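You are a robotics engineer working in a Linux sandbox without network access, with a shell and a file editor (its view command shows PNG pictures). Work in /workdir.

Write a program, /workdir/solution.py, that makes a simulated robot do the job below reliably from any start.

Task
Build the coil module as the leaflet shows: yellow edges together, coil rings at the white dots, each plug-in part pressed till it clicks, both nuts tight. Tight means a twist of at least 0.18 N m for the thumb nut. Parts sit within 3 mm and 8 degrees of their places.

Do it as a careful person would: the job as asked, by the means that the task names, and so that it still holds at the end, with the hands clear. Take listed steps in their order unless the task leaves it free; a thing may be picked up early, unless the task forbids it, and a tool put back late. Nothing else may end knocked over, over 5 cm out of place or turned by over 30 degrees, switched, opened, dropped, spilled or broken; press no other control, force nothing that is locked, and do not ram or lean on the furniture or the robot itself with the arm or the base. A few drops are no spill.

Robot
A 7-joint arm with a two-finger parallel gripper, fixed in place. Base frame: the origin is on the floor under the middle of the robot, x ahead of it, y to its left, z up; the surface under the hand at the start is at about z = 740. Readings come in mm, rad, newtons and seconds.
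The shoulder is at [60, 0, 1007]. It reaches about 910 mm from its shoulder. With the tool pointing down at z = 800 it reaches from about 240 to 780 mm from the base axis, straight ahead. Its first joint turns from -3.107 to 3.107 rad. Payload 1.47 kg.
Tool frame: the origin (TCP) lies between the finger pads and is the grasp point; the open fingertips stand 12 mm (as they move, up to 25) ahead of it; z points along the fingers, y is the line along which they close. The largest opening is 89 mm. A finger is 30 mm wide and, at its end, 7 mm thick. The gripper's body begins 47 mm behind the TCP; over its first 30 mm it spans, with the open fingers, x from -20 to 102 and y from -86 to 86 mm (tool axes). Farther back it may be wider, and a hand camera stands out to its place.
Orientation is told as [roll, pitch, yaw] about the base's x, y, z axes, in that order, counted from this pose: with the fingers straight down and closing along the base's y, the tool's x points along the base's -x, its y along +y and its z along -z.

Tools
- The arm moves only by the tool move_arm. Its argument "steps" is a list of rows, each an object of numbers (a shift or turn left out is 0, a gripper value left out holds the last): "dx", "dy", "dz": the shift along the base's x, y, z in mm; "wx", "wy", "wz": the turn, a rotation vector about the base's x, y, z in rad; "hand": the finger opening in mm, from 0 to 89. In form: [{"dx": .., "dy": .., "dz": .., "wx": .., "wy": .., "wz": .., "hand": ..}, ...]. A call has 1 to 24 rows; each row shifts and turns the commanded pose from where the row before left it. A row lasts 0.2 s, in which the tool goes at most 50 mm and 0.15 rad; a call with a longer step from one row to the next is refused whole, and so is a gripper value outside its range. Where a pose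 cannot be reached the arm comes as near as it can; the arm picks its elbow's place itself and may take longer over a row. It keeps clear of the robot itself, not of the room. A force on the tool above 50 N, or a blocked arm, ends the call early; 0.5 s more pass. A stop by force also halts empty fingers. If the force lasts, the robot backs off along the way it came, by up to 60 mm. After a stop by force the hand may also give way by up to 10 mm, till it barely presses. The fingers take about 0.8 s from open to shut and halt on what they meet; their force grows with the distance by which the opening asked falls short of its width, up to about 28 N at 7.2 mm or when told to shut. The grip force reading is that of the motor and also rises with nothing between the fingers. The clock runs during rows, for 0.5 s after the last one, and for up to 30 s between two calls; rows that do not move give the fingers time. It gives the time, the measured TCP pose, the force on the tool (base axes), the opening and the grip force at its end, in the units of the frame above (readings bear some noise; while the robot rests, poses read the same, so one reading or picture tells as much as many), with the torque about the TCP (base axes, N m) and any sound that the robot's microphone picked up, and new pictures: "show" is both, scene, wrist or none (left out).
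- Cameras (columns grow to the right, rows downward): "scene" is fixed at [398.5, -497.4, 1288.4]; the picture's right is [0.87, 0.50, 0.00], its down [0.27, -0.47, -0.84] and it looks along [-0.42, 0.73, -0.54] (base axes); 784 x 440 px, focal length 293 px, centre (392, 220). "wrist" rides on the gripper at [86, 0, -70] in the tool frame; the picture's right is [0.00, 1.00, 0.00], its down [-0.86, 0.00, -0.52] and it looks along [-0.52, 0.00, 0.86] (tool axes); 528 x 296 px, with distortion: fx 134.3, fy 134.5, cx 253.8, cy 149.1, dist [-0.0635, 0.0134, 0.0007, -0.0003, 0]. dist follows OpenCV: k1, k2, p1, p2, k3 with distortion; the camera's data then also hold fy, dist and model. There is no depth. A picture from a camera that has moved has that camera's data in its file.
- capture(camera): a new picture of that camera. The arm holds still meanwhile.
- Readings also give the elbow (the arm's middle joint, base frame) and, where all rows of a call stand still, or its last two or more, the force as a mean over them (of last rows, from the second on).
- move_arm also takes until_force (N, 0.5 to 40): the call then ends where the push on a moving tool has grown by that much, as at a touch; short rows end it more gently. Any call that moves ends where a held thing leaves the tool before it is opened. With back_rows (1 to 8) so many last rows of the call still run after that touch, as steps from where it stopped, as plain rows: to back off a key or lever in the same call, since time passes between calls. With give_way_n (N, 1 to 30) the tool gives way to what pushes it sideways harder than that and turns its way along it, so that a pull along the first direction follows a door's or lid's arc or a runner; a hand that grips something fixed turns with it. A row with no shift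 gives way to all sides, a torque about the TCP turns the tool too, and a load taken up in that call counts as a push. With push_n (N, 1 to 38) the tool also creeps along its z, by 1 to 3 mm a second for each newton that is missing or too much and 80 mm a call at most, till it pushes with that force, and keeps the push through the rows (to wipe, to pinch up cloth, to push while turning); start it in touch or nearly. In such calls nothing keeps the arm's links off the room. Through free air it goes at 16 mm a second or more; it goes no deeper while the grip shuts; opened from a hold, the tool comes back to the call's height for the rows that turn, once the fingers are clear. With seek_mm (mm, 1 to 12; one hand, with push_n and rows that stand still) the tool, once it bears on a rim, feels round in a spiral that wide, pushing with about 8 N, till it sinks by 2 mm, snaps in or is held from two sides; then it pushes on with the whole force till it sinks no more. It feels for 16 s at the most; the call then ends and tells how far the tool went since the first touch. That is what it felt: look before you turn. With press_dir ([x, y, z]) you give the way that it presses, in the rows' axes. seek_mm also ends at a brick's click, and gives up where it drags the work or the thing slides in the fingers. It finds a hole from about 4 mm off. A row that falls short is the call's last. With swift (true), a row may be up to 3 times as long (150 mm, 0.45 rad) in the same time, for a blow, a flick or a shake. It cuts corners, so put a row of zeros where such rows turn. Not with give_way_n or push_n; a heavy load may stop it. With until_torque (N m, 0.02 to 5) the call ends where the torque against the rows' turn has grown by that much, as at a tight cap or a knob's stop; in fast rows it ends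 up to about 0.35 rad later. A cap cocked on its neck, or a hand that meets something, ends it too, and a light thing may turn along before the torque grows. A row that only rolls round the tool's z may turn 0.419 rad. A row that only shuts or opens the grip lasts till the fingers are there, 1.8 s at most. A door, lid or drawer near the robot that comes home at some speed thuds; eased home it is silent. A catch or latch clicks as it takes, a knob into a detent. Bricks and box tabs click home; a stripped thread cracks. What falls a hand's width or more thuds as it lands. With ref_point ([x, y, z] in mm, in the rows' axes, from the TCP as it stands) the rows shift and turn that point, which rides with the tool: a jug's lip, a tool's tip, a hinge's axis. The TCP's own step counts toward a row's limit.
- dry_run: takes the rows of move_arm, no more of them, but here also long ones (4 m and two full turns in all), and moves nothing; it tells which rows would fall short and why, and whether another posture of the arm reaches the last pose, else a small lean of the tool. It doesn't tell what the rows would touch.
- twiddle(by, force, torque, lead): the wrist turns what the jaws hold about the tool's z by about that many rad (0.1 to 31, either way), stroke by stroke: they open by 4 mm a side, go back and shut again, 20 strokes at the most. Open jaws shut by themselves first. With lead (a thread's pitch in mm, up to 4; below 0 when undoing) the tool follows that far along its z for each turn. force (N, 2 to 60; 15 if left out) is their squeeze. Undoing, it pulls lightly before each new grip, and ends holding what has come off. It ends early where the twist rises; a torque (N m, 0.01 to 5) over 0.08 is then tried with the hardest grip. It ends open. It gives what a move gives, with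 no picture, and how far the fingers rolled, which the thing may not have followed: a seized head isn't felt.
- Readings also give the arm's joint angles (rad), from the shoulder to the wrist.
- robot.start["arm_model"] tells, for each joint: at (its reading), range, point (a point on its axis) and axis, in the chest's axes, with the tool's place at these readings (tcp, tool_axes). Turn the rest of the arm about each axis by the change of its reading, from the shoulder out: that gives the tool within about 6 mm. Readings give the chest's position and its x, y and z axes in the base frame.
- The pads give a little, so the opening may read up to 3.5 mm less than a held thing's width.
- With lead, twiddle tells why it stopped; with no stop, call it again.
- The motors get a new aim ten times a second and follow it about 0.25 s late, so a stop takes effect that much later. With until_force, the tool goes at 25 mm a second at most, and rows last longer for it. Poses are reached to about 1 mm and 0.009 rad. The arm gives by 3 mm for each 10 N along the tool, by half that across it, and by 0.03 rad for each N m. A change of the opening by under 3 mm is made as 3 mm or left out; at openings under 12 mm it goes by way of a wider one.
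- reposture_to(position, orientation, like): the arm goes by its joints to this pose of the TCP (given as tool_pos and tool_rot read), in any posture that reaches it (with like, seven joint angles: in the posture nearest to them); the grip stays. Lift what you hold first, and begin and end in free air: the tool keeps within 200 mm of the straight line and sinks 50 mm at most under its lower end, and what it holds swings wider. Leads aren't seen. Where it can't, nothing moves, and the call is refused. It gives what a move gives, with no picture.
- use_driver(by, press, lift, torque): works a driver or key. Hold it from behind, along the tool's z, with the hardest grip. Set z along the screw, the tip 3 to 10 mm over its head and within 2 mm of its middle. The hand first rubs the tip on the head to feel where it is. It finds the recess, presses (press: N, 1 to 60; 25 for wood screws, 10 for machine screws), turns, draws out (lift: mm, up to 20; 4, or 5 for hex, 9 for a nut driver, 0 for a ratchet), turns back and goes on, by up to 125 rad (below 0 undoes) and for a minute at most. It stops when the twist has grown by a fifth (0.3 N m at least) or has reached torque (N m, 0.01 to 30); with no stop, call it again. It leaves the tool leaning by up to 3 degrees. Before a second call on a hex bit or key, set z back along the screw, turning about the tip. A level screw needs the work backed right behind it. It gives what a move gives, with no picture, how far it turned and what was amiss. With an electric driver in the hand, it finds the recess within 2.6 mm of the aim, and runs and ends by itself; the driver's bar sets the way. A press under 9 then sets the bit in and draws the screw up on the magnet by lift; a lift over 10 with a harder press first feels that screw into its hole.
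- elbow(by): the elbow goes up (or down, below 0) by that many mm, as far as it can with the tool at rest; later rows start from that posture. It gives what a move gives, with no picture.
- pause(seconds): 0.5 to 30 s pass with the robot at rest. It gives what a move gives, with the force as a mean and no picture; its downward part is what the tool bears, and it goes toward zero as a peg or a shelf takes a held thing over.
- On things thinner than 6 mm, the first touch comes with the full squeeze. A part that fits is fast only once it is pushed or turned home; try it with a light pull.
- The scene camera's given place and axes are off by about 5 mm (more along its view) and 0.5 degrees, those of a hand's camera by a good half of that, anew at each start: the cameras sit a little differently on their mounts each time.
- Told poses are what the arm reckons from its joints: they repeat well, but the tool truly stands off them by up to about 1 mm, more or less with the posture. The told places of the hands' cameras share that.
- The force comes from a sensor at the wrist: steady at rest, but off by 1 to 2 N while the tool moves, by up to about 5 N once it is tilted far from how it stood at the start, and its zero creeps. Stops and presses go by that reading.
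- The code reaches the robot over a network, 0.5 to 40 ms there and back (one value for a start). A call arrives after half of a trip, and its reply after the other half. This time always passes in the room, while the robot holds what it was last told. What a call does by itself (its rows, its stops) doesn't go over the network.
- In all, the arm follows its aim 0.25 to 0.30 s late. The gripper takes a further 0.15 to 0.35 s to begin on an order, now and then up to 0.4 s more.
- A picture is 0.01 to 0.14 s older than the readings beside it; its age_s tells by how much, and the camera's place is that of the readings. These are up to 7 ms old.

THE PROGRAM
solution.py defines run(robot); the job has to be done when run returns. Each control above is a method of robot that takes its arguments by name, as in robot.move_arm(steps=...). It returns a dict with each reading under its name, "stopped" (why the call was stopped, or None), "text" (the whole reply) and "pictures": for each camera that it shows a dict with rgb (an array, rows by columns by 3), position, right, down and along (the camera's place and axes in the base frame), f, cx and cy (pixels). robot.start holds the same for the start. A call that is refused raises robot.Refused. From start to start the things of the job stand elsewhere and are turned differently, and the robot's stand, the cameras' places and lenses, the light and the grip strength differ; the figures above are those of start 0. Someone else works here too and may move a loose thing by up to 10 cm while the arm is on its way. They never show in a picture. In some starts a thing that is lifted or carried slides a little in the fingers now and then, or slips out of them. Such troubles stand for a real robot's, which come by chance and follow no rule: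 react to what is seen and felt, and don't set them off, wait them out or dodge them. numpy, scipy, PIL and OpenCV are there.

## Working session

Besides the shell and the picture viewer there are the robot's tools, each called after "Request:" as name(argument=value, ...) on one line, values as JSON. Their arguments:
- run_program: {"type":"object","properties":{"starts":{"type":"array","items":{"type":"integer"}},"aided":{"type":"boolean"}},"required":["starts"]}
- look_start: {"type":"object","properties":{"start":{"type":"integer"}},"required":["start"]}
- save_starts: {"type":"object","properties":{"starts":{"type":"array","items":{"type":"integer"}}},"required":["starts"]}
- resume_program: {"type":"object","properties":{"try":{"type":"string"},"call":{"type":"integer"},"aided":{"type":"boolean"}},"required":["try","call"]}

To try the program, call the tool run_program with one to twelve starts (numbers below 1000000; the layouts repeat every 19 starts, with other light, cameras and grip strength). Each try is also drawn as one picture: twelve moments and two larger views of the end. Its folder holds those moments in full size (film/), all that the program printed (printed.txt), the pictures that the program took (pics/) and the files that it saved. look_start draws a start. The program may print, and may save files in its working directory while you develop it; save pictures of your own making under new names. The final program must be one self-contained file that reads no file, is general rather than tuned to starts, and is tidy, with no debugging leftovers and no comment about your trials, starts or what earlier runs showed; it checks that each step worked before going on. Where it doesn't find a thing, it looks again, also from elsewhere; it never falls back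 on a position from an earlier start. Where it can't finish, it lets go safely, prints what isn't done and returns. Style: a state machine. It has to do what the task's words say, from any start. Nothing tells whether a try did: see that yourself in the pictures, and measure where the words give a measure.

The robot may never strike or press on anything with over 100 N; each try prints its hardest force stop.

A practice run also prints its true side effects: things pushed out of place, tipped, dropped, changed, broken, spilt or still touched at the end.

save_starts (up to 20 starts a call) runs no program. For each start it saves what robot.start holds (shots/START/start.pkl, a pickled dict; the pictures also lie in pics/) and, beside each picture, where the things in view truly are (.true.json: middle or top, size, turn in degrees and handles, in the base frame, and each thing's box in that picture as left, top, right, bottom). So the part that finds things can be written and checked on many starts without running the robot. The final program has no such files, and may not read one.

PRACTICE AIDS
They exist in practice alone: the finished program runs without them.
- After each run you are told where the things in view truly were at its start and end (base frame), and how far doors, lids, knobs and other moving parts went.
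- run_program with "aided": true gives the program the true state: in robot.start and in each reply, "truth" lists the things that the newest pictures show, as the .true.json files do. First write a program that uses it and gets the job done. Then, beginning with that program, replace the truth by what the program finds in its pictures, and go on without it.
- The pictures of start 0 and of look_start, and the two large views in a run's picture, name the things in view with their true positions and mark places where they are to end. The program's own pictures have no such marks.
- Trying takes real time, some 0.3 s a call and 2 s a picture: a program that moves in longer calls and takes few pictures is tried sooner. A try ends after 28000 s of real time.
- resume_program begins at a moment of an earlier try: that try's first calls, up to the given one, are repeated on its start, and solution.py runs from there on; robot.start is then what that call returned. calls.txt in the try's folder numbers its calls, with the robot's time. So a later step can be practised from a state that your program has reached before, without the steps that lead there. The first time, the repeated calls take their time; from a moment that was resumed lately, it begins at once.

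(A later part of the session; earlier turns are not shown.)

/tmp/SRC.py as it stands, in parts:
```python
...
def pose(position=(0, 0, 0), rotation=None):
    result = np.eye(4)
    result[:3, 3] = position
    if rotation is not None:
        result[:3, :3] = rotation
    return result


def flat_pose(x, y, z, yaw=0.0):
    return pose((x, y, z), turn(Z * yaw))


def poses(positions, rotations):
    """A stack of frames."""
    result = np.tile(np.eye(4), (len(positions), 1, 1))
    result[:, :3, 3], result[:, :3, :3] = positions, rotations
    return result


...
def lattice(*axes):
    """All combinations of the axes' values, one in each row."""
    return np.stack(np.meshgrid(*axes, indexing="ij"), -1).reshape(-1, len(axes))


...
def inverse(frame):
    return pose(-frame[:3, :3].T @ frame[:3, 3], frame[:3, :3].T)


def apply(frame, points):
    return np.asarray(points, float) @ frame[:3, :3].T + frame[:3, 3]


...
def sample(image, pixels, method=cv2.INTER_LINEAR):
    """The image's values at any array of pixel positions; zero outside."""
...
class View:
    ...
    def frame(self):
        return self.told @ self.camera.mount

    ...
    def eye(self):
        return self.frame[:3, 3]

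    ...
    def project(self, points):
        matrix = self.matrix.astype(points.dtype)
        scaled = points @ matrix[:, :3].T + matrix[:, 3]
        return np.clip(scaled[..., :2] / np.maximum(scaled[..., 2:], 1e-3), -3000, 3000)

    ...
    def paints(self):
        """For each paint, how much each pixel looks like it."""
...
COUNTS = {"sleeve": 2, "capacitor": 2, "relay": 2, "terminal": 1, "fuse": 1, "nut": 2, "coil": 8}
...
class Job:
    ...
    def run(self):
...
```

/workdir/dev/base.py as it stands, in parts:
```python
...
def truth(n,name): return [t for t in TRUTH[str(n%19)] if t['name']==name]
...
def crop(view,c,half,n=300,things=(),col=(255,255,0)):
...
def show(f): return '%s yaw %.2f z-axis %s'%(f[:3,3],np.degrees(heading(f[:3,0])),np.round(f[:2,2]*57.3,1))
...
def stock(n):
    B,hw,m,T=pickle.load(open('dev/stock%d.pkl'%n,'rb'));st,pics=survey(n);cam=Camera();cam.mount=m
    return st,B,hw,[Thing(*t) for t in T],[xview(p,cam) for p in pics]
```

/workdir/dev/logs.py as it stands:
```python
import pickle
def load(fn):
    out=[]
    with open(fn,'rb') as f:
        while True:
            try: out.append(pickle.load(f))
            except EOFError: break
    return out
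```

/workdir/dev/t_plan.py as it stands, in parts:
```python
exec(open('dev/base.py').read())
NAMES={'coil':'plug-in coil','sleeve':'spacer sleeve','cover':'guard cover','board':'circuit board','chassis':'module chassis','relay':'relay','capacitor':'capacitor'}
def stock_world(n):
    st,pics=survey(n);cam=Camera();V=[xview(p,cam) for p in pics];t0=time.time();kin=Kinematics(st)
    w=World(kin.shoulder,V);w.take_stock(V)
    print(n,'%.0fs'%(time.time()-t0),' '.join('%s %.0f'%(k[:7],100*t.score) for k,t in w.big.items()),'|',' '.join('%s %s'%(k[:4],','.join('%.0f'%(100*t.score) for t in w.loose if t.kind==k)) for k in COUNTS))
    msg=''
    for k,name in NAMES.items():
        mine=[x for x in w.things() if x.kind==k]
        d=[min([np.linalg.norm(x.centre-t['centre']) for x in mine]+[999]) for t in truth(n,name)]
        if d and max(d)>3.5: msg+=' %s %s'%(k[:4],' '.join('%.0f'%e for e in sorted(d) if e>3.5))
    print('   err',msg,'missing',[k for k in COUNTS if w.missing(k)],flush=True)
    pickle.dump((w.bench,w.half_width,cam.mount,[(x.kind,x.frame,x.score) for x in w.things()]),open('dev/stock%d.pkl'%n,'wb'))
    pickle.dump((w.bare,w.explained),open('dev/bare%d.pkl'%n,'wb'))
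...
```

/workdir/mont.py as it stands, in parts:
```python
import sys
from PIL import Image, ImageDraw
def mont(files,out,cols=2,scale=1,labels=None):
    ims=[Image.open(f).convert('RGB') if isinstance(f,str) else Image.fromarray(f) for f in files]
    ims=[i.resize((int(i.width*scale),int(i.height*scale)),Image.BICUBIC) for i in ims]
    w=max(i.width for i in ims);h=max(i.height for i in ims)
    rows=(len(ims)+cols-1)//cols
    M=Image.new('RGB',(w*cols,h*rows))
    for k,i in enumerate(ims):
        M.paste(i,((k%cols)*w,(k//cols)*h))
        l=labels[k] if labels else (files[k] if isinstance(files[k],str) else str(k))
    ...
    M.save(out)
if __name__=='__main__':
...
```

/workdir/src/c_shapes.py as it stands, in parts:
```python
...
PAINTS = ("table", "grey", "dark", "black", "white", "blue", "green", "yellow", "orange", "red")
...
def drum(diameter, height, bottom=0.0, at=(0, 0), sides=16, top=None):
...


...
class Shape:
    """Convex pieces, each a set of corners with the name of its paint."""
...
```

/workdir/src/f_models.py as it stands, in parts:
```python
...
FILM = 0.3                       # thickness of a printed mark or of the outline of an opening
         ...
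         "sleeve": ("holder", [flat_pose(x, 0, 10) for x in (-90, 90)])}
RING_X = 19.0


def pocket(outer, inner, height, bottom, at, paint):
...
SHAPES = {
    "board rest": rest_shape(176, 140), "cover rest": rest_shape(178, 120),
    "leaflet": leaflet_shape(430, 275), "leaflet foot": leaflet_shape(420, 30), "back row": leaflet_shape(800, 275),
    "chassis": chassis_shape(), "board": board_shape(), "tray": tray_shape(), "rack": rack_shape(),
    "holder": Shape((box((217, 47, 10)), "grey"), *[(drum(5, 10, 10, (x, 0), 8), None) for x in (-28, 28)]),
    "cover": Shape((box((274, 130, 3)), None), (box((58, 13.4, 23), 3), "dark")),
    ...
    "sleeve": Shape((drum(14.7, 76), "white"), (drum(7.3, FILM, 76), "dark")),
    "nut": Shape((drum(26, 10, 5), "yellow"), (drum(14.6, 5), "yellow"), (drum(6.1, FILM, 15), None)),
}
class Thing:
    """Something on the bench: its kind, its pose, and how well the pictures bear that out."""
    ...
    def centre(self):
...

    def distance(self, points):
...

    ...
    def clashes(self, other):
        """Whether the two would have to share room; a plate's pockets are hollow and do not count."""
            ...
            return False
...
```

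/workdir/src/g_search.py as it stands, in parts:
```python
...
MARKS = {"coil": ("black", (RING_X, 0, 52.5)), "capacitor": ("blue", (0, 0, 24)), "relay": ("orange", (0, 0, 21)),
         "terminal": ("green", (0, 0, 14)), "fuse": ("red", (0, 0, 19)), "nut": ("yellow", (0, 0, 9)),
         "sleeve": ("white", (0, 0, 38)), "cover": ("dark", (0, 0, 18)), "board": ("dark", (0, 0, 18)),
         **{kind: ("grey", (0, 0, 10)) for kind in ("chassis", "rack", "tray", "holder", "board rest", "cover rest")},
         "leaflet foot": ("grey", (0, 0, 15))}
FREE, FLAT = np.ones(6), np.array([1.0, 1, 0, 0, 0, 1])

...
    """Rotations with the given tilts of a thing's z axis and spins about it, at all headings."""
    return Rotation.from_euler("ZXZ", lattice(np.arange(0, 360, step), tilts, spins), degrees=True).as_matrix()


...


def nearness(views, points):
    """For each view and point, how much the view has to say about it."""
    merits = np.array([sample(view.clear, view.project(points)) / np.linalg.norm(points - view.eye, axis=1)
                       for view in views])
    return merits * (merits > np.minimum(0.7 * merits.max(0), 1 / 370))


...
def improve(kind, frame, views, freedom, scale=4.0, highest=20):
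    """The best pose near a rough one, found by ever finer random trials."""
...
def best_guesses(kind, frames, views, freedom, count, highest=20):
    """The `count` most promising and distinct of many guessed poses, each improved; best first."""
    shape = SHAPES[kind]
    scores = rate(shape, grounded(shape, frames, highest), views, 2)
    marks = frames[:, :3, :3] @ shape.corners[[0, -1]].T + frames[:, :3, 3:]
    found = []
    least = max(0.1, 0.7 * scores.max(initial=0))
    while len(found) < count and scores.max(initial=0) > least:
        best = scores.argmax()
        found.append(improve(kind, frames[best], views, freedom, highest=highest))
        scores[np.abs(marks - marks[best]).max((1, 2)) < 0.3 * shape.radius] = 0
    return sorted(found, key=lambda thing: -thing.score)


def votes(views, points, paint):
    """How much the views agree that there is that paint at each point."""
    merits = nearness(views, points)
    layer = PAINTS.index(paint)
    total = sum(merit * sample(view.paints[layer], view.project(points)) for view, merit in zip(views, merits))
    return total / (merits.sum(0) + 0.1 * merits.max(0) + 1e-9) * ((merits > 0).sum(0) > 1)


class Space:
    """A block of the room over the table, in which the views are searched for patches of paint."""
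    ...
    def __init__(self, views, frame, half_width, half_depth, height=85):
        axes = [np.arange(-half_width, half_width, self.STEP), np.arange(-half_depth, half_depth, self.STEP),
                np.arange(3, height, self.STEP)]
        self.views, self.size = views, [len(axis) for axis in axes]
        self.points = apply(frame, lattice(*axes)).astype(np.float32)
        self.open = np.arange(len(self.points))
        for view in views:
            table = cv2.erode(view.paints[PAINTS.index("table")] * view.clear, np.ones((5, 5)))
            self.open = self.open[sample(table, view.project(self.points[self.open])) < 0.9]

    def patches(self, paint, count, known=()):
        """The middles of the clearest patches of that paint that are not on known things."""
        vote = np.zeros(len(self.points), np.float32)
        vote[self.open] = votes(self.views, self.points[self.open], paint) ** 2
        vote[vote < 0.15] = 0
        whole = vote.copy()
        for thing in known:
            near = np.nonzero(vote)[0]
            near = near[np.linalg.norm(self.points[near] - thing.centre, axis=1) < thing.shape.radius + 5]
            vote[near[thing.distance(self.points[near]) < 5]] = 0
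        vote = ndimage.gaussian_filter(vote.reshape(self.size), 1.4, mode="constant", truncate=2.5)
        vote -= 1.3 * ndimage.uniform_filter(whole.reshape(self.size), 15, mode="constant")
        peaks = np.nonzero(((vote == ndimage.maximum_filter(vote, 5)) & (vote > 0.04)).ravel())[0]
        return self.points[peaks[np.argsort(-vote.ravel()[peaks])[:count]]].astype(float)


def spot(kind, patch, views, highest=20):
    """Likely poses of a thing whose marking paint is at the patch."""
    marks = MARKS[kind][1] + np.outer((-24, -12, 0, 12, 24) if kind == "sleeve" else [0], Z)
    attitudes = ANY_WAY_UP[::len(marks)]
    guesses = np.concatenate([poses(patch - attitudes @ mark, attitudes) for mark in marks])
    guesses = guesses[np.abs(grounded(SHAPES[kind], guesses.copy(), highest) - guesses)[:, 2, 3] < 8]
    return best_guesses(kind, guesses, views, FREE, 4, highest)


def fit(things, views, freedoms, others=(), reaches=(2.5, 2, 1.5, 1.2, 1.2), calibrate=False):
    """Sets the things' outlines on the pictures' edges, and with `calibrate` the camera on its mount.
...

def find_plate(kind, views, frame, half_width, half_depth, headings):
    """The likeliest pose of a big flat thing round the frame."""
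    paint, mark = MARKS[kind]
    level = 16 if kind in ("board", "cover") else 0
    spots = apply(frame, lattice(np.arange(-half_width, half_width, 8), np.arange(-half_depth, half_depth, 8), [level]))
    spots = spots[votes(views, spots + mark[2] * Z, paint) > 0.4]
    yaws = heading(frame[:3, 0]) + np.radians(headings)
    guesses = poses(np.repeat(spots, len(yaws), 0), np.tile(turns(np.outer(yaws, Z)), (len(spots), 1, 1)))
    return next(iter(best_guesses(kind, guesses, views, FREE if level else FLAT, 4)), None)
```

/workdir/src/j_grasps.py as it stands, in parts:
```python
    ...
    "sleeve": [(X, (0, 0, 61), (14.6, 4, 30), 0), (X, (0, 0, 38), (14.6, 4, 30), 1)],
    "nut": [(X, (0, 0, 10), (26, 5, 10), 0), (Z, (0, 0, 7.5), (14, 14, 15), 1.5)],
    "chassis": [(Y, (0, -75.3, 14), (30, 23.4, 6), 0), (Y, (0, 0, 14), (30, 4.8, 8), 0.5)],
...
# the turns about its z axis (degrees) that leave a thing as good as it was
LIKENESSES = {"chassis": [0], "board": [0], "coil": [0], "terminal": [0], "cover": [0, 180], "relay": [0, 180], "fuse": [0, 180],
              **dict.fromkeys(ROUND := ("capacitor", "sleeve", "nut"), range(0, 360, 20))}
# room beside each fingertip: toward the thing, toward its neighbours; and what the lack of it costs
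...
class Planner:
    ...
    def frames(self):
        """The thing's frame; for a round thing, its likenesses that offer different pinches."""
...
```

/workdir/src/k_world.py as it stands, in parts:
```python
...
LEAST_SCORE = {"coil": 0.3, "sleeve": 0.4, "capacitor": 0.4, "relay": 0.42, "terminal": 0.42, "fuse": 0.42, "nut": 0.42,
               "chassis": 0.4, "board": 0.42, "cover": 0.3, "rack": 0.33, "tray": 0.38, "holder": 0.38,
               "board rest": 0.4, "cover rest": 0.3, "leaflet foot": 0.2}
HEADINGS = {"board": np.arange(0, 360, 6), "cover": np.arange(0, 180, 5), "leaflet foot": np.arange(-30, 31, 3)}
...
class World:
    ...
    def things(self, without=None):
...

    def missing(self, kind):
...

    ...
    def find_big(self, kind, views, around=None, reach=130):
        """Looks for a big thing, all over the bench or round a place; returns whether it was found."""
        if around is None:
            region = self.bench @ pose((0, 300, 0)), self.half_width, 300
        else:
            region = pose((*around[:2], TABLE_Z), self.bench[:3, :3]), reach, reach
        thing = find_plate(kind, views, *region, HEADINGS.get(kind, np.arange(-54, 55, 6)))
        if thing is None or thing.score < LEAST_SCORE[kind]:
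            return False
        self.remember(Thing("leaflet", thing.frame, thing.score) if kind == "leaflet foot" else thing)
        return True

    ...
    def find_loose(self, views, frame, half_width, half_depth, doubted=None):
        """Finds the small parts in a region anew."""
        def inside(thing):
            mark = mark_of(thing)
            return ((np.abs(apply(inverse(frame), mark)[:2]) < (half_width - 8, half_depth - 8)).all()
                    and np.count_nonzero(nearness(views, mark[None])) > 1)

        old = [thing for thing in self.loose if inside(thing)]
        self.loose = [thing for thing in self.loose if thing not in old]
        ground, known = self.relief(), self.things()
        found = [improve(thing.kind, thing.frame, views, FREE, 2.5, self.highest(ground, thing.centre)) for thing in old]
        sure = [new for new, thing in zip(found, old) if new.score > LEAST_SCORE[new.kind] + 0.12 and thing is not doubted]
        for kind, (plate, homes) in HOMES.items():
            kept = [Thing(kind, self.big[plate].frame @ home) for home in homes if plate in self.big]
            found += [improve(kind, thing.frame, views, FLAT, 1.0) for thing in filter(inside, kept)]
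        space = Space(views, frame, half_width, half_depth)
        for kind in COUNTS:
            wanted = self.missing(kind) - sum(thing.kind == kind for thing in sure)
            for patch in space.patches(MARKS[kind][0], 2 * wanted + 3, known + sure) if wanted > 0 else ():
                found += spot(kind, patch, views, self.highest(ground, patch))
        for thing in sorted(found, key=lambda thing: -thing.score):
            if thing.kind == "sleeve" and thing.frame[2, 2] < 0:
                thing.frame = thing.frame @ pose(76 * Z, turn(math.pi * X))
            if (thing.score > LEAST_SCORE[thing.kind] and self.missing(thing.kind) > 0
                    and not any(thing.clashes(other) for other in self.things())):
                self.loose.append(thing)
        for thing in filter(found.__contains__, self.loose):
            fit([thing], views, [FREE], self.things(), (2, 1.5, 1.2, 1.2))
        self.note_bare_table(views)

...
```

View /workdir/v/m.png

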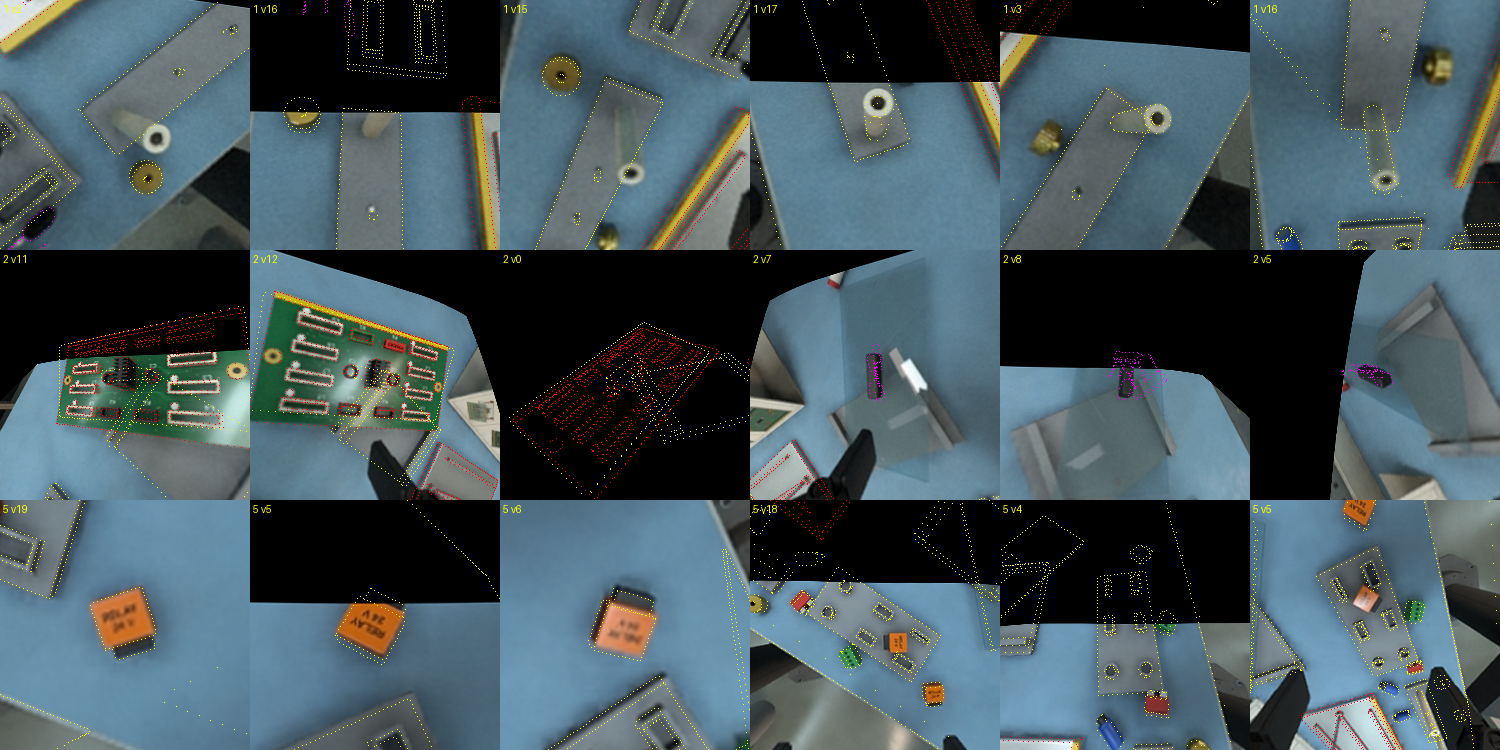

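```bash
cd /workdir && export OMP_NUM_THREADS=1 && python - <<'E'
s=open('src/g_search.py').read()
s=s.replace('''def find_plate(kind, views, frame, half_width, half_depth, headings):
    """The likeliest pose of a big flat thing round the frame."""''','''def find_plate(kind, views, frame, half_width, half_depth, headings, known):
    """The likeliest pose of a big flat thing round the frame, off the known things."""''')
s=s.replace('''    spots = spots[votes(views, spots + mark[2] * Z, paint) > 0.4]
''','''    spots = spots[votes(views, spots + mark[2] * Z, paint) > 0.4]
    for other in known:
        spots = spots[other.distance(spots + (mark[2] - 5) * Z) > 10]
''')
open('src/g_search.py','w').write(s)
s=open('src/k_world.py').read()
s=s.replace('''        thing = find_plate(kind, views, *region, HEADINGS.get(kind, np.arange(-54, 55, 6)))
''','''        known = [other for other in self.big.values() if other.kind in MARKS and other.kind != kind]
        thing = find_plate(kind, views, *region, HEADINGS.get(kind, np.arange(-54, 55, 6)), known * (around is None))
''')
s=s.replace('''            found += [improve(kind, thing.frame, views, FLAT, 1.0) for thing in filter(inside, kept)]
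''','''            kept = [improve(kind, thing.frame, views, FLAT, 1.0) for thing in filter(inside, kept)]
            kept = [Thing(kind, thing.frame, thing.score + 0.08) for thing in kept if thing.score > LEAST_SCORE[kind]]
            found += kept
            sure += [thing for thing in kept if not any(thing.clashes(other) for other in sure)]
''')
s=s.replace('''            if (thing.score > LEAST_SCORE[thing.kind] and self.missing(thing.kind) > 0
''','''            if (thing.score > LEAST_SCORE[thing.kind] and self.missing(thing.kind) > -1
''')
open('src/k_world.py','w').write(s)
E
cat > /tmp/m.py <<'E'
exec(open('dev/base.py').read())
st,B,hw,T,V=stock(1)
h=[t for t in T if t.kind=='holder'][0]
sp=Space(V,h.frame,150,80)
P=sp.patches('yellow',6,[t for t in T if t.kind!='nut']);print(P)
ims=[]
for p in P[:2]:
    r=spot('nut',p,V);print([(round(t.score,2),t.frame[2,2].round(2)) for t in r])
    m=nearness(V,p[None])[:,0]
    for j in np.argsort(-m)[:4]:
        ims.append(crop(V[j],p,25,150,r[:1]))
        v=V[j];im=v.image;v.image=np.repeat(v.paints[PAINTS.index('yellow')][...,None]*255,3,2);ims.append(crop(v,p,25,150));v.image=im
mont(ims,'v/m.png',8)
E
python /tmp/m.py & 
cat > /tmp/p.py <<'E'
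exec(open('dev/t_plan.py').read().split("if __name__")[0])
import cProfile,pstats
cProfile.run('stock_world(2)','/tmp/prof');pstats.Stats('/tmp/prof').sort_stats('cumtime').print_stats(22)
E
python /tmp/p.py | cut -c1-170 | grep -v '^$'; wait
```

```text
[[299.53 373.07 753.5 ]
 [126.21 412.35 750.  ]
 [331.67 390.46 785.  ]
 [309.35 417.64 781.5 ]
 [366.38 355.87 788.5 ]
 [175.53 511.44 809.5 ]]
[(np.float64(0.43), np.float64(0.9)), (np.float64(0.42), np.float64(-1.0)), (np.float64(0.42), np.float64(-0.99)), (np.float64(0.41), np.float64(-1.0))]
[(np.float64(0.6), np.float64(1.0)), (np.float64(0.6), np.float64(0.99)), (np.float64(0.59), np.float64(1.0)), (np.float64(0.57), np.float64(-1.0))]
2 107s leaflet 50 chassis 70 rack 57 tray 60 holder 60 board 61 cover 39 | slee 65,60 capa 60,56 rela 69,58 term 57,43 fuse 63,51 nut 73,72 coil 52,50,48,48,48,47,47
   err  coil 118 cove 751 missing ['terminal', 'fuse', 'coil']
Fri Dec 25 11:48:05 2026    /tmp/prof
         3710730 function calls (3710699 primitive calls) in 108.084 seconds
   Ordered by: cumulative time
   List reduced from 467 to 22 due to restriction <22>
   ncalls  tottime  percall  cumtime  percall filename:lineno(function)
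        1    0.000    0.000  108.086  108.086 {built-in method builtins.exec}
        1    0.018    0.018  108.085  108.085 <string>:1(<module>)
        1    0.002    0.002  108.068  108.068 <string>:3(stock_world)
        1    0.001    0.001  102.888  102.888 /tmp/SRC.py:1322(take_stock)
     1171    0.881    0.001   61.978    0.053 /tmp/SRC.py:695(rate)
       43    0.159    0.004   61.786    1.437 /tmp/SRC.py:732(best_guesses)
     7013   22.188    0.003   56.399    0.008 /tmp/SRC.py:445(agreement)
        1    0.003    0.003   52.795   52.795 /tmp/SRC.py:1350(find_loose)
        9    0.001    0.000   47.608    5.290 /tmp/SRC.py:1309(find_big)
        9    0.007    0.001   47.606    5.290 /tmp/SRC.py:851(find_plate)
        6    0.293    0.049   29.935    4.989 /tmp/SRC.py:769(patches)
       15    0.175    0.012   28.373    1.892 /tmp/SRC.py:746(votes)
     1320    4.580    0.003   26.447    0.020 /tmp/SRC.py:688(nearness)
      141    0.280    0.002   14.889    0.106 /tmp/SRC.py:715(improve)
       34    0.024    0.001   14.804    0.435 /tmp/SRC.py:785(spot)
     7013    3.339    0.000   13.945    0.002 /tmp/SRC.py:325(sketches)
    30090   10.072    0.000   12.122    0.000 /tmp/SRC.py:397(project)
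    90545    9.384    0.000    9.384    0.000 {built-in method numpy.array}
     1768    0.604    0.000    9.207    0.005 /tmp/SRC.py:308(_sketch)
     7229    5.285    0.001    7.928    0.001 /tmp/SRC.py:274(hides)
    91169    7.258    0.000    7.258    0.000 {method 'reduce' of 'numpy.ufunc' objects}
```

View /workdir/v/m.png

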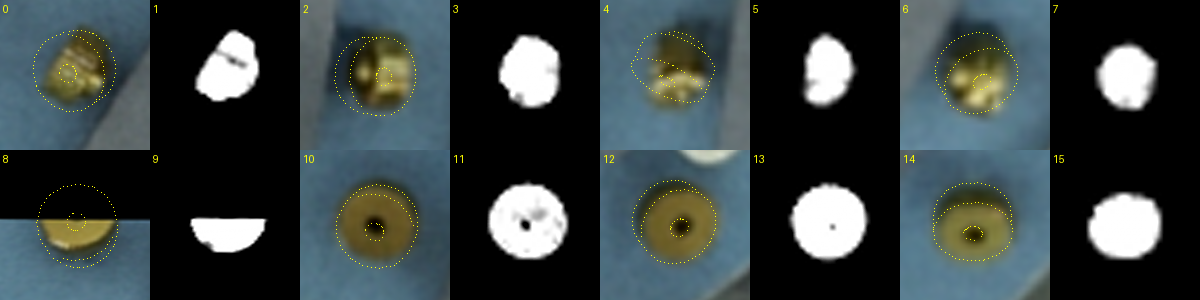

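```bash
cd /workdir && export OMP_NUM_THREADS=1 && cat > /tmp/m.py <<'E'
exec(open('dev/base.py').read())
ims=[]
st,B,hw,T,V=stock(1)
p=np.array([299.5,373,751]);m=nearness(V,p[None])[:,0]
for j in np.argsort(-m)[:6]: ims.append(np.clip(crop(V[j],p,22,240)*1.4,0,255).astype(np.uint8))
st,B,hw,T,V=stock(16)
h=[t for t in T if t.kind=='holder'][0]
P=Space(V,h.frame,190,120,40).patches('yellow',6,[t for t in T if t.kind!='nut']);print(P)
for p in P[:2]:
    m=nearness(V,p[None])[:,0]
    for j in np.argsort(-m)[:6]: ims.append(np.clip(crop(V[j],p,22,240)*1.4,0,255).astype(np.uint8))
mont(ims,'v/m.png',6)
E
python /tmp/m.py
```

```text
[[308.92 374.   753.5 ]
 [280.03 471.55 753.5 ]
 [440.33 418.32 774.5 ]
 [437.36 454.23 771.  ]
 [454.53 415.74 764.  ]
 [490.23 384.25 764.  ]]
```

View /workdir/v/m.png

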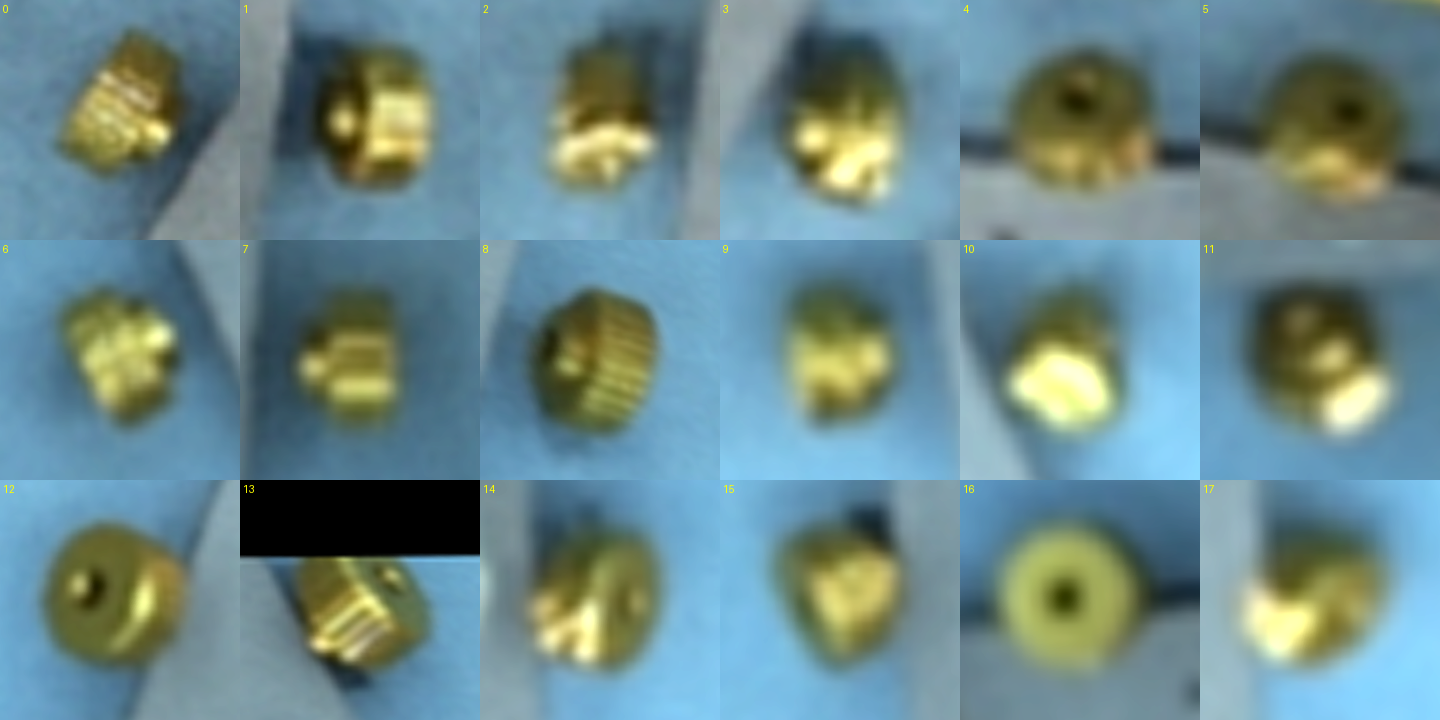

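```bash
cd /workdir && export OMP_NUM_THREADS=1 && python - <<'E'
s=open('src/g_search.py').read()
a=s.index('def tumbles');b=s.index('def nearness')
s=s[:a]+'''def tumbles(tilts, spins, step):
    """Rotations with the given tilts of a thing's z axis and spins about it, at all headings."""
    return Rotation.from_euler("ZXZ", lattice(np.arange(0, 360, step), tilts, spins), degrees=True).as_matrix()


ANY_WAY_UP = np.r_[tumbles([0], [0], 10), tumbles([20, 45, 135, 180], np.arange(0, 360, 30), 30),
                   tumbles([70, 84, 96, 110], [0, 22, -22, 50, -50, 90, -90, 130, -130, 158, -158, 180], 12)]
ANY_AXIS = np.r_[tumbles([0, 180], [0], 360), tumbles([20, 40, 60, 75, 90, 105, 120, 140, 160], [0], 12)]


'''+s[b:]
s=s.replace('''    marks = frames[:, :3, :3] @ shape.corners[[0, -1]].T + frames[:, :3, 3:]
''','''    marks = shape.middle + np.outer((-1, 1), Z) * shape.radius if kind in ROUND else shape.corners[[0, -1]]
    marks = frames[:, :3, :3] @ marks.T + frames[:, :3, 3:]
''')
s=s.replace("        scores[np.abs(marks - marks[best]).max((1, 2)) < 0.3 * shape.radius] = 0","        scores[np.abs(marks - marks[best]).max((1, 2)) < max(8, 0.3 * shape.radius)] = 0")
s=s.replace("    attitudes = ANY_WAY_UP[::len(marks)]\n","    attitudes = ANY_AXIS if kind in ROUND else ANY_WAY_UP\n")
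s=s.replace('''    return next(iter(best_guesses(kind, guesses, views, FREE if level else FLAT, 4)), None)''','''    found = best_guesses(kind, guesses, views, FREE if level else FLAT, 4)
    return next((thing for thing in found if all(other.distance(thing.centre[None]) > 5 for other in known)), None)''')
# votes: reuse the projections
s=s.replace('''def nearness(views, points):
    """For each view and point, how much the view has to say about it."""
    merits = np.array([sample(view.clear, view.project(points)) / np.linalg.norm(points - view.eye, axis=1)
                       for view in views])
''','''def nearness(views, points):
    """For each view and point, how much the view has to say about it."""
    offsets = (points - view.eye.astype(points.dtype) for view in views)
    merits = np.array([sample(view.clear, view.project(points)) / np.sqrt(np.einsum("ij,ij->i", offset, offset))
                       for view, offset in zip(views, offsets)])
''')
s=s.replace('''def votes(views, points, paint):
    """How much the views agree that there is that paint at each point."""
    merits = nearness(views, points)
    layer = PAINTS.index(paint)
    total = sum(merit * sample(view.paints[layer], view.project(points)) for view, merit in zip(views, merits))
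''','''def votes(views, points, paint, merits=None):
    """How much the views agree that there is that paint at each point."""
    merits = nearness(views, points) if merits is None else merits
    total = np.zeros(len(points))
    for view, merit in zip(views, merits):
        seen = np.nonzero(merit)[0]
        total[seen] += merit[seen] * sample(view.paints[PAINTS.index(paint)], view.project(points[seen]))
''')
s=s.replace('''            self.open = self.open[sample(table, view.project(self.points[self.open])) < 0.9]
''','''            self.open = self.open[sample(table, view.project(self.points[self.open])) < 0.9]
        self.merits = nearness(views, self.points[self.open])
''')
s=s.replace("votes(self.views, self.points[self.open], paint) ** 2","votes(self.views, self.points[self.open], paint, self.merits) ** 2")
open('src/g_search.py','w').write(s)
s=open('src/f_models.py').read()
s=s.replace('''RING_X = 19.0
''','''RING_X = 19.0
ROUND = ("capacitor", "sleeve", "nut")
''')
open('src/f_models.py','w').write(s)
s=open('src/j_grasps.py').read()
s=s.replace('''LIKENESSES = {"chassis": [0], "board": [0], "coil": [0], "terminal": [0], "cover": [0, 180], "relay": [0, 180], "fuse": [0, 180],
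              **dict.fromkeys(ROUND := ("capacitor", "sleeve", "nut"), range(0, 360, 20))}''','''LIKENESSES = {**dict.fromkeys(("chassis", "board", "coil", "terminal"), [0]),
              **dict.fromkeys(("cover", "relay", "fuse"), [0, 180]), **dict.fromkeys(ROUND, range(0, 360, 20))}''')
open('src/j_grasps.py','w').write(s)
E
cat > /tmp/m.py <<'E'
exec(open('dev/base.py').read())
S=[]
for n,p in ((1,[299.5,373,751]),(16,[308.9,374,753]),(16,[280,471,753]),(1,[126,412,750])):
    st,B,hw,T,V=stock(n);p=np.array(p,float);m=nearness(V,p[None])[:,0];S.append((p,[v for v,x in zip(V,m) if x>0]))
for D,h,d,l in ((26,10,14.6,5),(26,12,14.6,4),(26,12,14.6,5),(25,11,14,5),(26,11,13,6),(26,12,14,6)):
    SHAPES['nut']=Shape((drum(D,h,l),'yellow'),(drum(d,l),'yellow'),(drum(6.1,FILM,h+l),None))
    out=[]
    for p,V in S:
        r=spot('nut',p,V)[0];s=fit([r],V,[FREE]);out.append('%.2f %.2f tilt %.0f foot %.1f |'%(r.score,s,np.degrees(np.arccos(r.frame[2,2])),apply(r.frame,r.shape.extremes)[:,2].min()-740))
    print(D,h,d,l,*out)
st,B,hw,T,V=stock(2)
t=improve('cover',flat_pose(802,230,757,np.radians(12)),V,FREE,6);print(t.score,show(t.frame),t.centre)
print(votes(V,t.centre[None]+Z*6,'dark'),(nearness(V,t.centre[None])>0).sum())
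E
python /tmp/m.py
```

```text
26 10 14.6 5 0.44 0.28 tilt 36 foot -1.8 | 0.48 0.24 tilt 161 foot 2.9 | 0.56 0.44 tilt 44 foot -0.1 | 0.59 0.40 tilt 6 foot -0.1 |
26 12 14.6 4 0.43 0.24 tilt 167 foot 3.1 | 0.47 0.21 tilt 36 foot -0.8 | 0.58 0.43 tilt 45 foot -1.4 | 0.59 0.39 tilt 1 foot 1.1 |
26 12 14.6 5 0.42 0.26 tilt 31 foot -2.3 | 0.48 0.24 tilt 161 foot 2.2 | 0.56 0.41 tilt 52 foot -1.3 | 0.58 0.41 tilt 1 foot 0.3 |
25 11 14 5 0.44 0.28 tilt 27 foot -2.0 | 0.50 0.28 tilt 171 foot 4.8 | 0.57 0.42 tilt 43 foot 0.1 | 0.58 0.39 tilt 6 foot 0.4 |
26 11 13 6 0.43 0.27 tilt 8 foot -0.6 | 0.48 0.22 tilt 7 foot -1.2 | 0.57 0.44 tilt 45 foot -0.7 | 0.58 0.39 tilt 5 foot -1.0 |
26 12 14 6 0.43 0.35 tilt 92 foot -0.4 | 0.47 0.24 tilt 162 foot 1.7 | 0.54 0.40 tilt 52 foot -1.4 | 0.57 0.39 tilt 1 foot -0.6 |
0.4485952605953918 [800.27 227.38 756.13] yaw 11.71 z-axis [3.2 6.1] [801.   228.77 769.03]
[0.77] 3
```

```bash
cd /workdir && export OMP_NUM_THREADS=1 && cat > /tmp/m.py <<'E'
exec(open('dev/base.py').read())
S=[]
for n,p in ((1,[299.5,373,751]),(16,[308.9,374,753])):
    st,B,hw,T,V=stock(n);p=np.array(p,float);m=nearness(V,p[None])[:,0];S.append((p,[V[j] for j in np.argsort(-m) if m[j]>0]))
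A=tumbles([90],[0],10);ims=[]
for D,h,d,l in ((26,10,14.6,5),(26,12,14.6,4),(26,12,14,6),(26,13,14,6),(25,12,14,6),(26,12,16,6),(26,12,12,6)):
    SHAPES['nut']=Shape((drum(D,h,l),'yellow'),(drum(d,l),'yellow'),(drum(6.1,FILM,h+l),None))
    out=[]
    for p,V in S:
        G=poses(p-A@(0,0,9),A);r=best_guesses('nut',G,V,np.array([1,1,1,.1,.1,1]),3)[0];s=fit([r],V,[FREE]);out.append('%.2f %.2f tilt %.0f foot %.1f |'%(r.score,s,np.degrees(np.arccos(r.frame[2,2])),apply(r.frame,r.shape.extremes)[:,2].min()-740))
        if (D,h,d,l)==(26,12,14,6): ims+=[np.clip(crop(v,p,22,200,[r])*1.3,0,255).astype(np.uint8) for v in V[:7]]
    print(D,h,d,l,*out)
mont(ims,'v/m.png',7)
E
python /tmp/m.py
```

```text
26 10 14.6 5 0.44 0.39 tilt 90 foot -0.9 | 0.49 0.44 tilt 91 foot -1.3 |
26 12 14.6 4 0.46 0.37 tilt 92 foot -0.5 | 0.49 0.43 tilt 88 foot -1.4 |
26 12 14 6 0.46 0.35 tilt 91 foot -0.5 | 0.44 0.34 tilt 88 foot -1.2 |
26 13 14 6 0.44 0.32 tilt 92 foot -0.7 | 0.43 0.32 tilt 83 foot -1.3 |
25 12 14 6 0.45 0.36 tilt 91 foot -0.2 | 0.46 0.35 tilt 89 foot -0.5 |
26 12 16 6 0.44 0.32 tilt 92 foot -0.8 | 0.45 0.33 tilt 90 foot -1.1 |
26 12 12 6 0.47 0.36 tilt 92 foot -0.5 | 0.45 0.34 tilt 90 foot -1.6 |
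```

View /workdir/v/m.png

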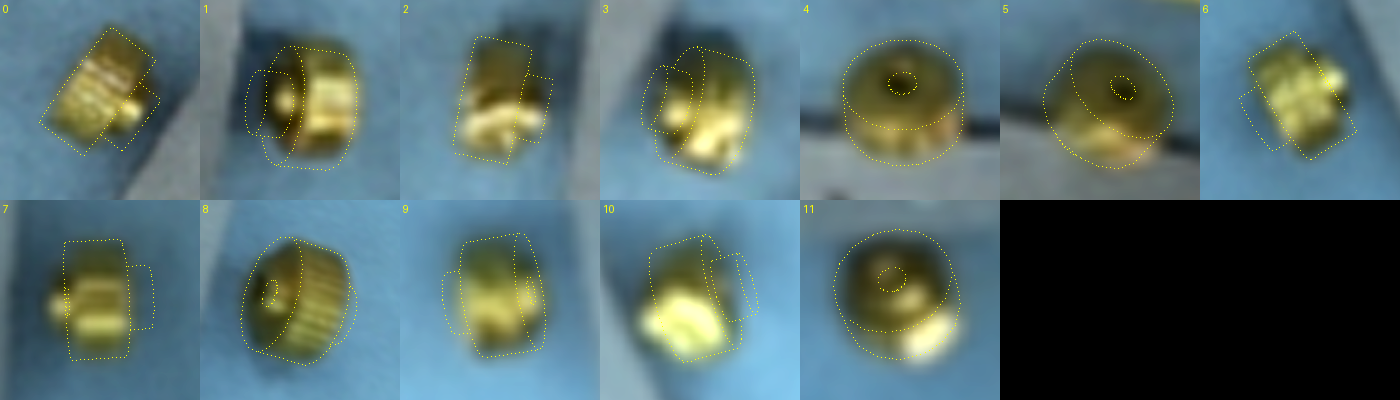

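```bash
cd /workdir && export OMP_NUM_THREADS=1 && python - <<'E'
s=open('src/f_models.py').read()
s=s.replace('Shape((drum(26, 10, 5), "yellow"), (drum(14.6, 5), "yellow"), (drum(6.1, FILM, 15), None))','Shape((drum(25.6, 11.3, 3.7), "yellow"), (drum(13, 3.7), "yellow"), (drum(6.1, FILM, 15), None))')
open('src/f_models.py','w').write(s)
s=open('src/g_search.py').read()
s=s.replace('''    for other in known:
        spots = spots[other.distance(spots + (mark[2] - 5) * Z) > 10]
''','''    for other, height in itertools.product(known, (5, 20)):
        spots = spots[other.distance(spots + (height - level) * Z) > 10]
''')
open('src/g_search.py','w').write(s)
s=open('src/j_grasps.py').read()
s=s.replace('"nut": [(X, (0, 0, 10), (26, 5, 10), 0), (Z, (0, 0, 7.5), (14, 14, 15), 1.5)]','"nut": [(X, (0, 0, 9.3), (26, 5, 11.3), 0), (Z, (0, 0, 7.5), (13, 13, 15), 1.5)]')
open('src/j_grasps.py','w').write(s)
s=open('dev/t_plan.py').read()
s=s.replace("[k for k in COUNTS if w.missing(k)]","{k:w.missing(k) for k in COUNTS if w.missing(k)},'nut tilt',[int(np.degrees(np.arccos(x.frame[2,2]))) for x in w.loose if x.kind=='nut']")
open('dev/t_plan.py','w').write(s)
E
(python dev/t_plan.py 2 1 0 3 4 5 > /tmp/a.txt 2>&1 &  python dev/t_plan.py 7 11 12 13 16 18 > /tmp/b.txt 2>&1; wait) ; cat /tmp/a.txt /tmp/b.txt
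```

```text
2 88s leaflet 50 chassis 70 rack 57 tray 60 holder 60 board 61 cover 39 cover r 47 | slee 65,60 capa 60,56 rela 69,58 term 57,43 fuse 63,50 nut 74,71 coil 52,50,48,48,48,47,47
   err  coil 118 cove 10 missing {'terminal': -1, 'fuse': -1, 'coil': 1} nut tilt [0, 1]
1 88s leaflet 40 chassis 62 rack 50 tray 43 holder 54 board 54 cover 47 cover r 41 | slee 50,49,45 capa 47,45 rela 54,50 term 54,45 fuse 56,51 nut 61,44 coil 46,44,44,44,39,38,38
   err  coil 118 slee 182 cove 4 missing {'sleeve': -1, 'terminal': -1, 'fuse': -1, 'coil': 1} nut tilt [2, 169]
0 79s leaflet 57 chassis 59 rack 55 tray 61 holder 59 board 66 cover 53 cover r 46 | slee 62,57 capa 62,61 rela 66,60 term 62 fuse 61,58 nut 73,72 coil 54,52,51,50,49,48,46,43
   err  missing {'fuse': -1} nut tilt [2, 3]
3 78s leaflet 51 chassis 64 rack 53 tray 52 holder 58 board 62 cover 46 cover r 50 | slee 62,56 capa 60,55 rela 69,58 term 62 fuse 61,57 nut 76,70 coil 49,49,48,43,43,43
   err  coil 70 118 cove 4 missing {'fuse': -1, 'coil': 2} nut tilt [3, 1]
4 75s leaflet 40 chassis 67 rack 50 tray 54 holder 54 board 63 cover 52 cover r 42 | slee 61,60 capa 61,59 rela 66,62 term 63 fuse 55,55 nut 72,67 coil 50,48,47,46,45,45,44,42
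   err  missing {'fuse': -1} nut tilt [1, 1]
5 83s leaflet 41 chassis 62 rack 43 tray 43 holder 54 board 58 cover 47 cover r 41 | slee 59,55 capa 51,49 rela 63 term 54 fuse 55,43 nut 66,61,43 coil 49,49,46,46,46,45,44,44
   err  cove 6 missing {'relay': 1, 'fuse': -1, 'nut': -1} nut tilt [2, 1, 33]
7 91s leaflet 38 chassis 68 rack 55 tray 54 holder 55 board 66 cover 52 cover r 41 | slee 58,58 capa 62,57 rela 68,62 term 61,44 fuse 64,53 nut 74,64 coil 54,54,50,50,50,49,46,45
   err  missing {'terminal': -1, 'fuse': -1} nut tilt [1, 3]
11 84s leaflet 57 chassis 62 rack 62 tray 63 holder 56 board 54 cover 59 cover r 44 | slee 67,64 capa 64,50 rela 66,63 term 64,44 fuse 65,48 nut 74,62 coil 54,53,53,52,51,51,48,46
   err  missing {'terminal': -1, 'fuse': -1} nut tilt [1, 3]
12 82s leaflet 47 chassis 66 rack 48 tray 51 holder 46 board 64 cover 52 cover r 46 | slee 61,60 capa 65,60 rela 70,57 term 57 fuse 63,52 nut 73,61 coil 54,52,52,51,47,43,42,41,34
   err  missing {'fuse': -1, 'coil': -1} nut tilt [1, 2]
13 84s leaflet 54 chassis 69 rack 47 tray 55 holder 54 board 63 cover 48 cover r 52 | slee 61,56 capa 60,59 rela 69,61 term 64 fuse 63,48 nut 75,74 coil 53,48,47,46,45,44,41,38
   err  missing {'fuse': -1} nut tilt [3, 1]
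16 72s leaflet 47 chassis 66 rack 48 tray 57 holder 54 board 64 cover 51 cover r 42 | slee 61,56 capa 61,57 rela 70,63 term 60,44 fuse 64,60 nut 57,49 coil 51,48,44,42,39,39,38,35
   err  missing {'terminal': -1, 'fuse': -1} nut tilt [43, 20]
18 77s leaflet 45 chassis 62 rack 49 tray 47 holder 50 board 59 cover 50 cover r 40 | slee 59,54 capa 62,40 rela 61 term 60 fuse 61,52 nut 72,71,48 coil 49,48,47,46,45,44,42
   err  coil 101 cove 5 capa 8 missing {'relay': 1, 'fuse': -1, 'nut': -1, 'coil': 1} nut tilt [3, 0, 161]
```

```bash
cd /workdir && export OMP_NUM_THREADS=1 && cat > /tmp/m.py <<'E'
exec(open('dev/base.py').read())
ims=[];lab=[]
def add(n,c,half,l,k=2):
    c=np.array(c,float);m=nearness(V,c[None])[:,0]
    for j in np.argsort(-m)[:k]: ims.append(crop(V[j],c,half,150,T));lab.append('%d %s %d'%(n,l,(m>0).sum()))
for n in (0,1,2,3,4,5,16,18):
    st,B,hw,T,V=stock(n)
    for t in truth(n,'plug-in coil'):
        c=np.array(t['centre'])
        if min(np.linalg.norm(x.centre-c) for x in T if x.kind=='coil')>5: add(n,c,60,'miss');print(n,apply(inverse(B),c).round(),hw)
    for k in ('fuse','terminal','nut','sleeve'):
        L=sorted([t for t in T if t.kind==k],key=lambda t:-t.score)
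        if n!=2 and len(L)>COUNTS[k]: add(n,L[-1].centre,70,k[:4]+'%.2f'%L[-1].score);print(n,k,apply(inverse(B),L[-1].centre).round())
    if n in(5,18): add(n,[t for t in T if t.kind=='tray'][0].centre,120,'tray')
mont(ims,'v/m.png',10,1,lab)
E
python /tmp/m.py
```

```text
0 fuse [-411.  371.   27.]
1 [-424.   29.    7.] 610.940258945177
1 fuse [451. 561.   8.]
1 terminal [-228.  366.   18.]
1 sleeve [102. 410.   8.]
2 [-149.  135.   13.] 598.2123368838193
3 [-425.   29.    7.] 602.4549775709385
3 [-217.   56.    8.] 602.4549775709385
3 fuse [530. 487.  40.]
4 fuse [473. 559.   9.]
5 fuse [471. 572.   7.]
5 nut [-517.  622.   37.]
16 fuse [509. 162.   3.]
16 terminal [-460.  530.   10.]
18 [-383.  -13.    2.] 593.9696961966999
18 fuse [464. 544.  13.]
18 nut [-432.  616.   35.]
```

View /workdir/v/m.png

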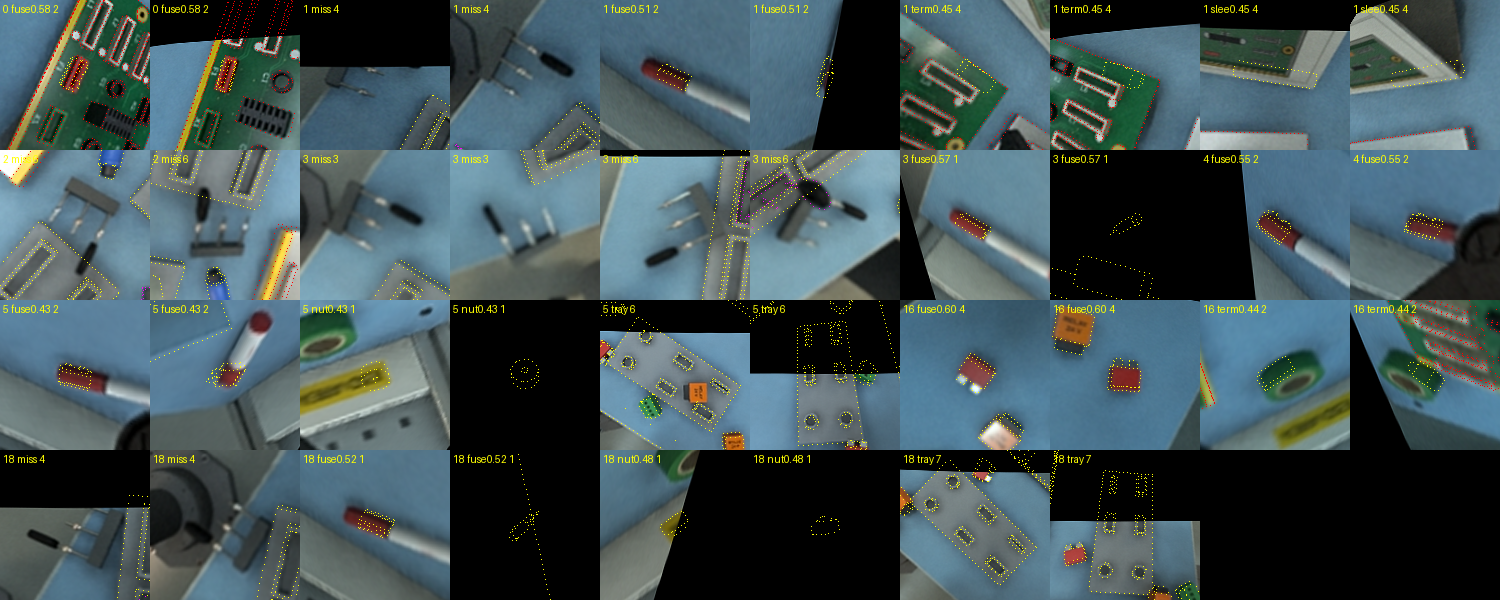

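```bash
cd /workdir && export OMP_NUM_THREADS=1 && cat > /tmp/m.py <<'E'
exec(open('dev/base.py').read())
for n,kind,c in ((5,'relay',None),(18,'relay',(386,187,753)),(1,'coil',(-91,610,747)),(3,'coil',(101,462,748)),(2,'coil',(247,428,753)),(18,'coil',(-56,533,742))):
    st,B,hw,T,V=stock(n)
    if c is None: c=[t for t in T if t.kind=='tray'][0].centre
    c=np.array(c,float)
    sp=Space(V,B@pose((0,290,0)),hw,330)
    P=sp.patches(MARKS[kind][0],30,T)
    d=np.linalg.norm(P-c,axis=1);print(n,kind,d.round());k=np.nonzero(d<(50 if kind=='coil' else 90))[0]
    for j in k[:2]: print('  ',j,P[j],[(round(float(t.score),2),[o.kind for o in T if t.clashes(o)]) for t in spot(kind,P[j],V)])
    if n==1:
        h=[t for t in T if t.kind=='holder'][0]
        print([round(float(improve('sleeve',h.frame@flat_pose(x,0,10),V,FLAT,1.0).score),2) for x in (-90,90,-60,60,0)])
        print(apply(inverse(B),P).round()[:16].tolist())
E
python /tmp/m.py
```

```text
5 relay [ 53. 148.  82. 426. 480. 480. 431.]
   0 [528.45  39.82 764.  ] [(0.4, []), (0.4, []), (0.39, []), (0.39, [])]
   2 [535.88  27.44 799.  ] []
18 relay [329.  23. 522.]
   1 [391.96 191.01 774.5 ] [(0.46, ['relay']), (0.45, ['relay']), (0.43, ['relay']), (0.43, ['relay'])]
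1 coil [494. 607. 286. 528. 715. 394. 601. 387. 637.  23. 168. 165. 420. 570. 482. 431. 503. 277. 196.  95. 391. 560. 288. 522. 720. 145. 354. 315. 637.  83.]
   9 [-96.57 631.84 746.5 ] [(0.34, []), (0.34, [])]
[0.39, 0.41, 0.05, 0.07, 0.02]
[[65.0, -8.0, 76.0], [177.0, -29.0, 76.0], [-152.0, -30.0, 76.0], [100.0, -29.0, 42.0], [285.0, -33.0, 76.0], [-37.0, 2.0, 76.0], [173.0, -33.0, 42.0], [-44.0, -37.0, 42.0], [208.0, -33.0, 66.0], [-443.0, 40.0, 6.0], [-275.0, -33.0, 56.0], [-282.0, -29.0, 70.0], [-12.0, -33.0, 66.0], [142.0, -33.0, 52.0], [54.0, -29.0, 38.0], [2.0, -36.0, 34.0]]
3 coil [297. 122. 190. 404. 321. 295. 326. 126.  28. 119. 505. 364. 121. 232. 220. 198. 394. 269. 171. 318. 115. 153. 115. 195. 389. 227. 100. 613. 288. 512.]
   8 [119.57 441.5  750.  ] [(0.36, []), (0.36, []), (0.32, [])]
2 coil [179. 249. 232. 179. 276. 344. 250.  27. 334. 489. 434. 222. 319. 180. 147. 177. 146. 350. 174. 606. 440. 443. 340. 337. 334. 224. 224. 161. 590. 331.]
   7 [221.49 418.78 757.  ] [(0.45, [])]
18 coil [453. 240. 477. 564. 350. 672. 374. 451. 809. 127.  27. 524. 342. 349. 230. 152. 421. 237. 305.  79. 280. 112. 675. 681.  63. 347. 110.  86. 120. 595.]
   10 [-48.57 507.8  746.5 ] [(0.35, []), (0.33, [])]
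```

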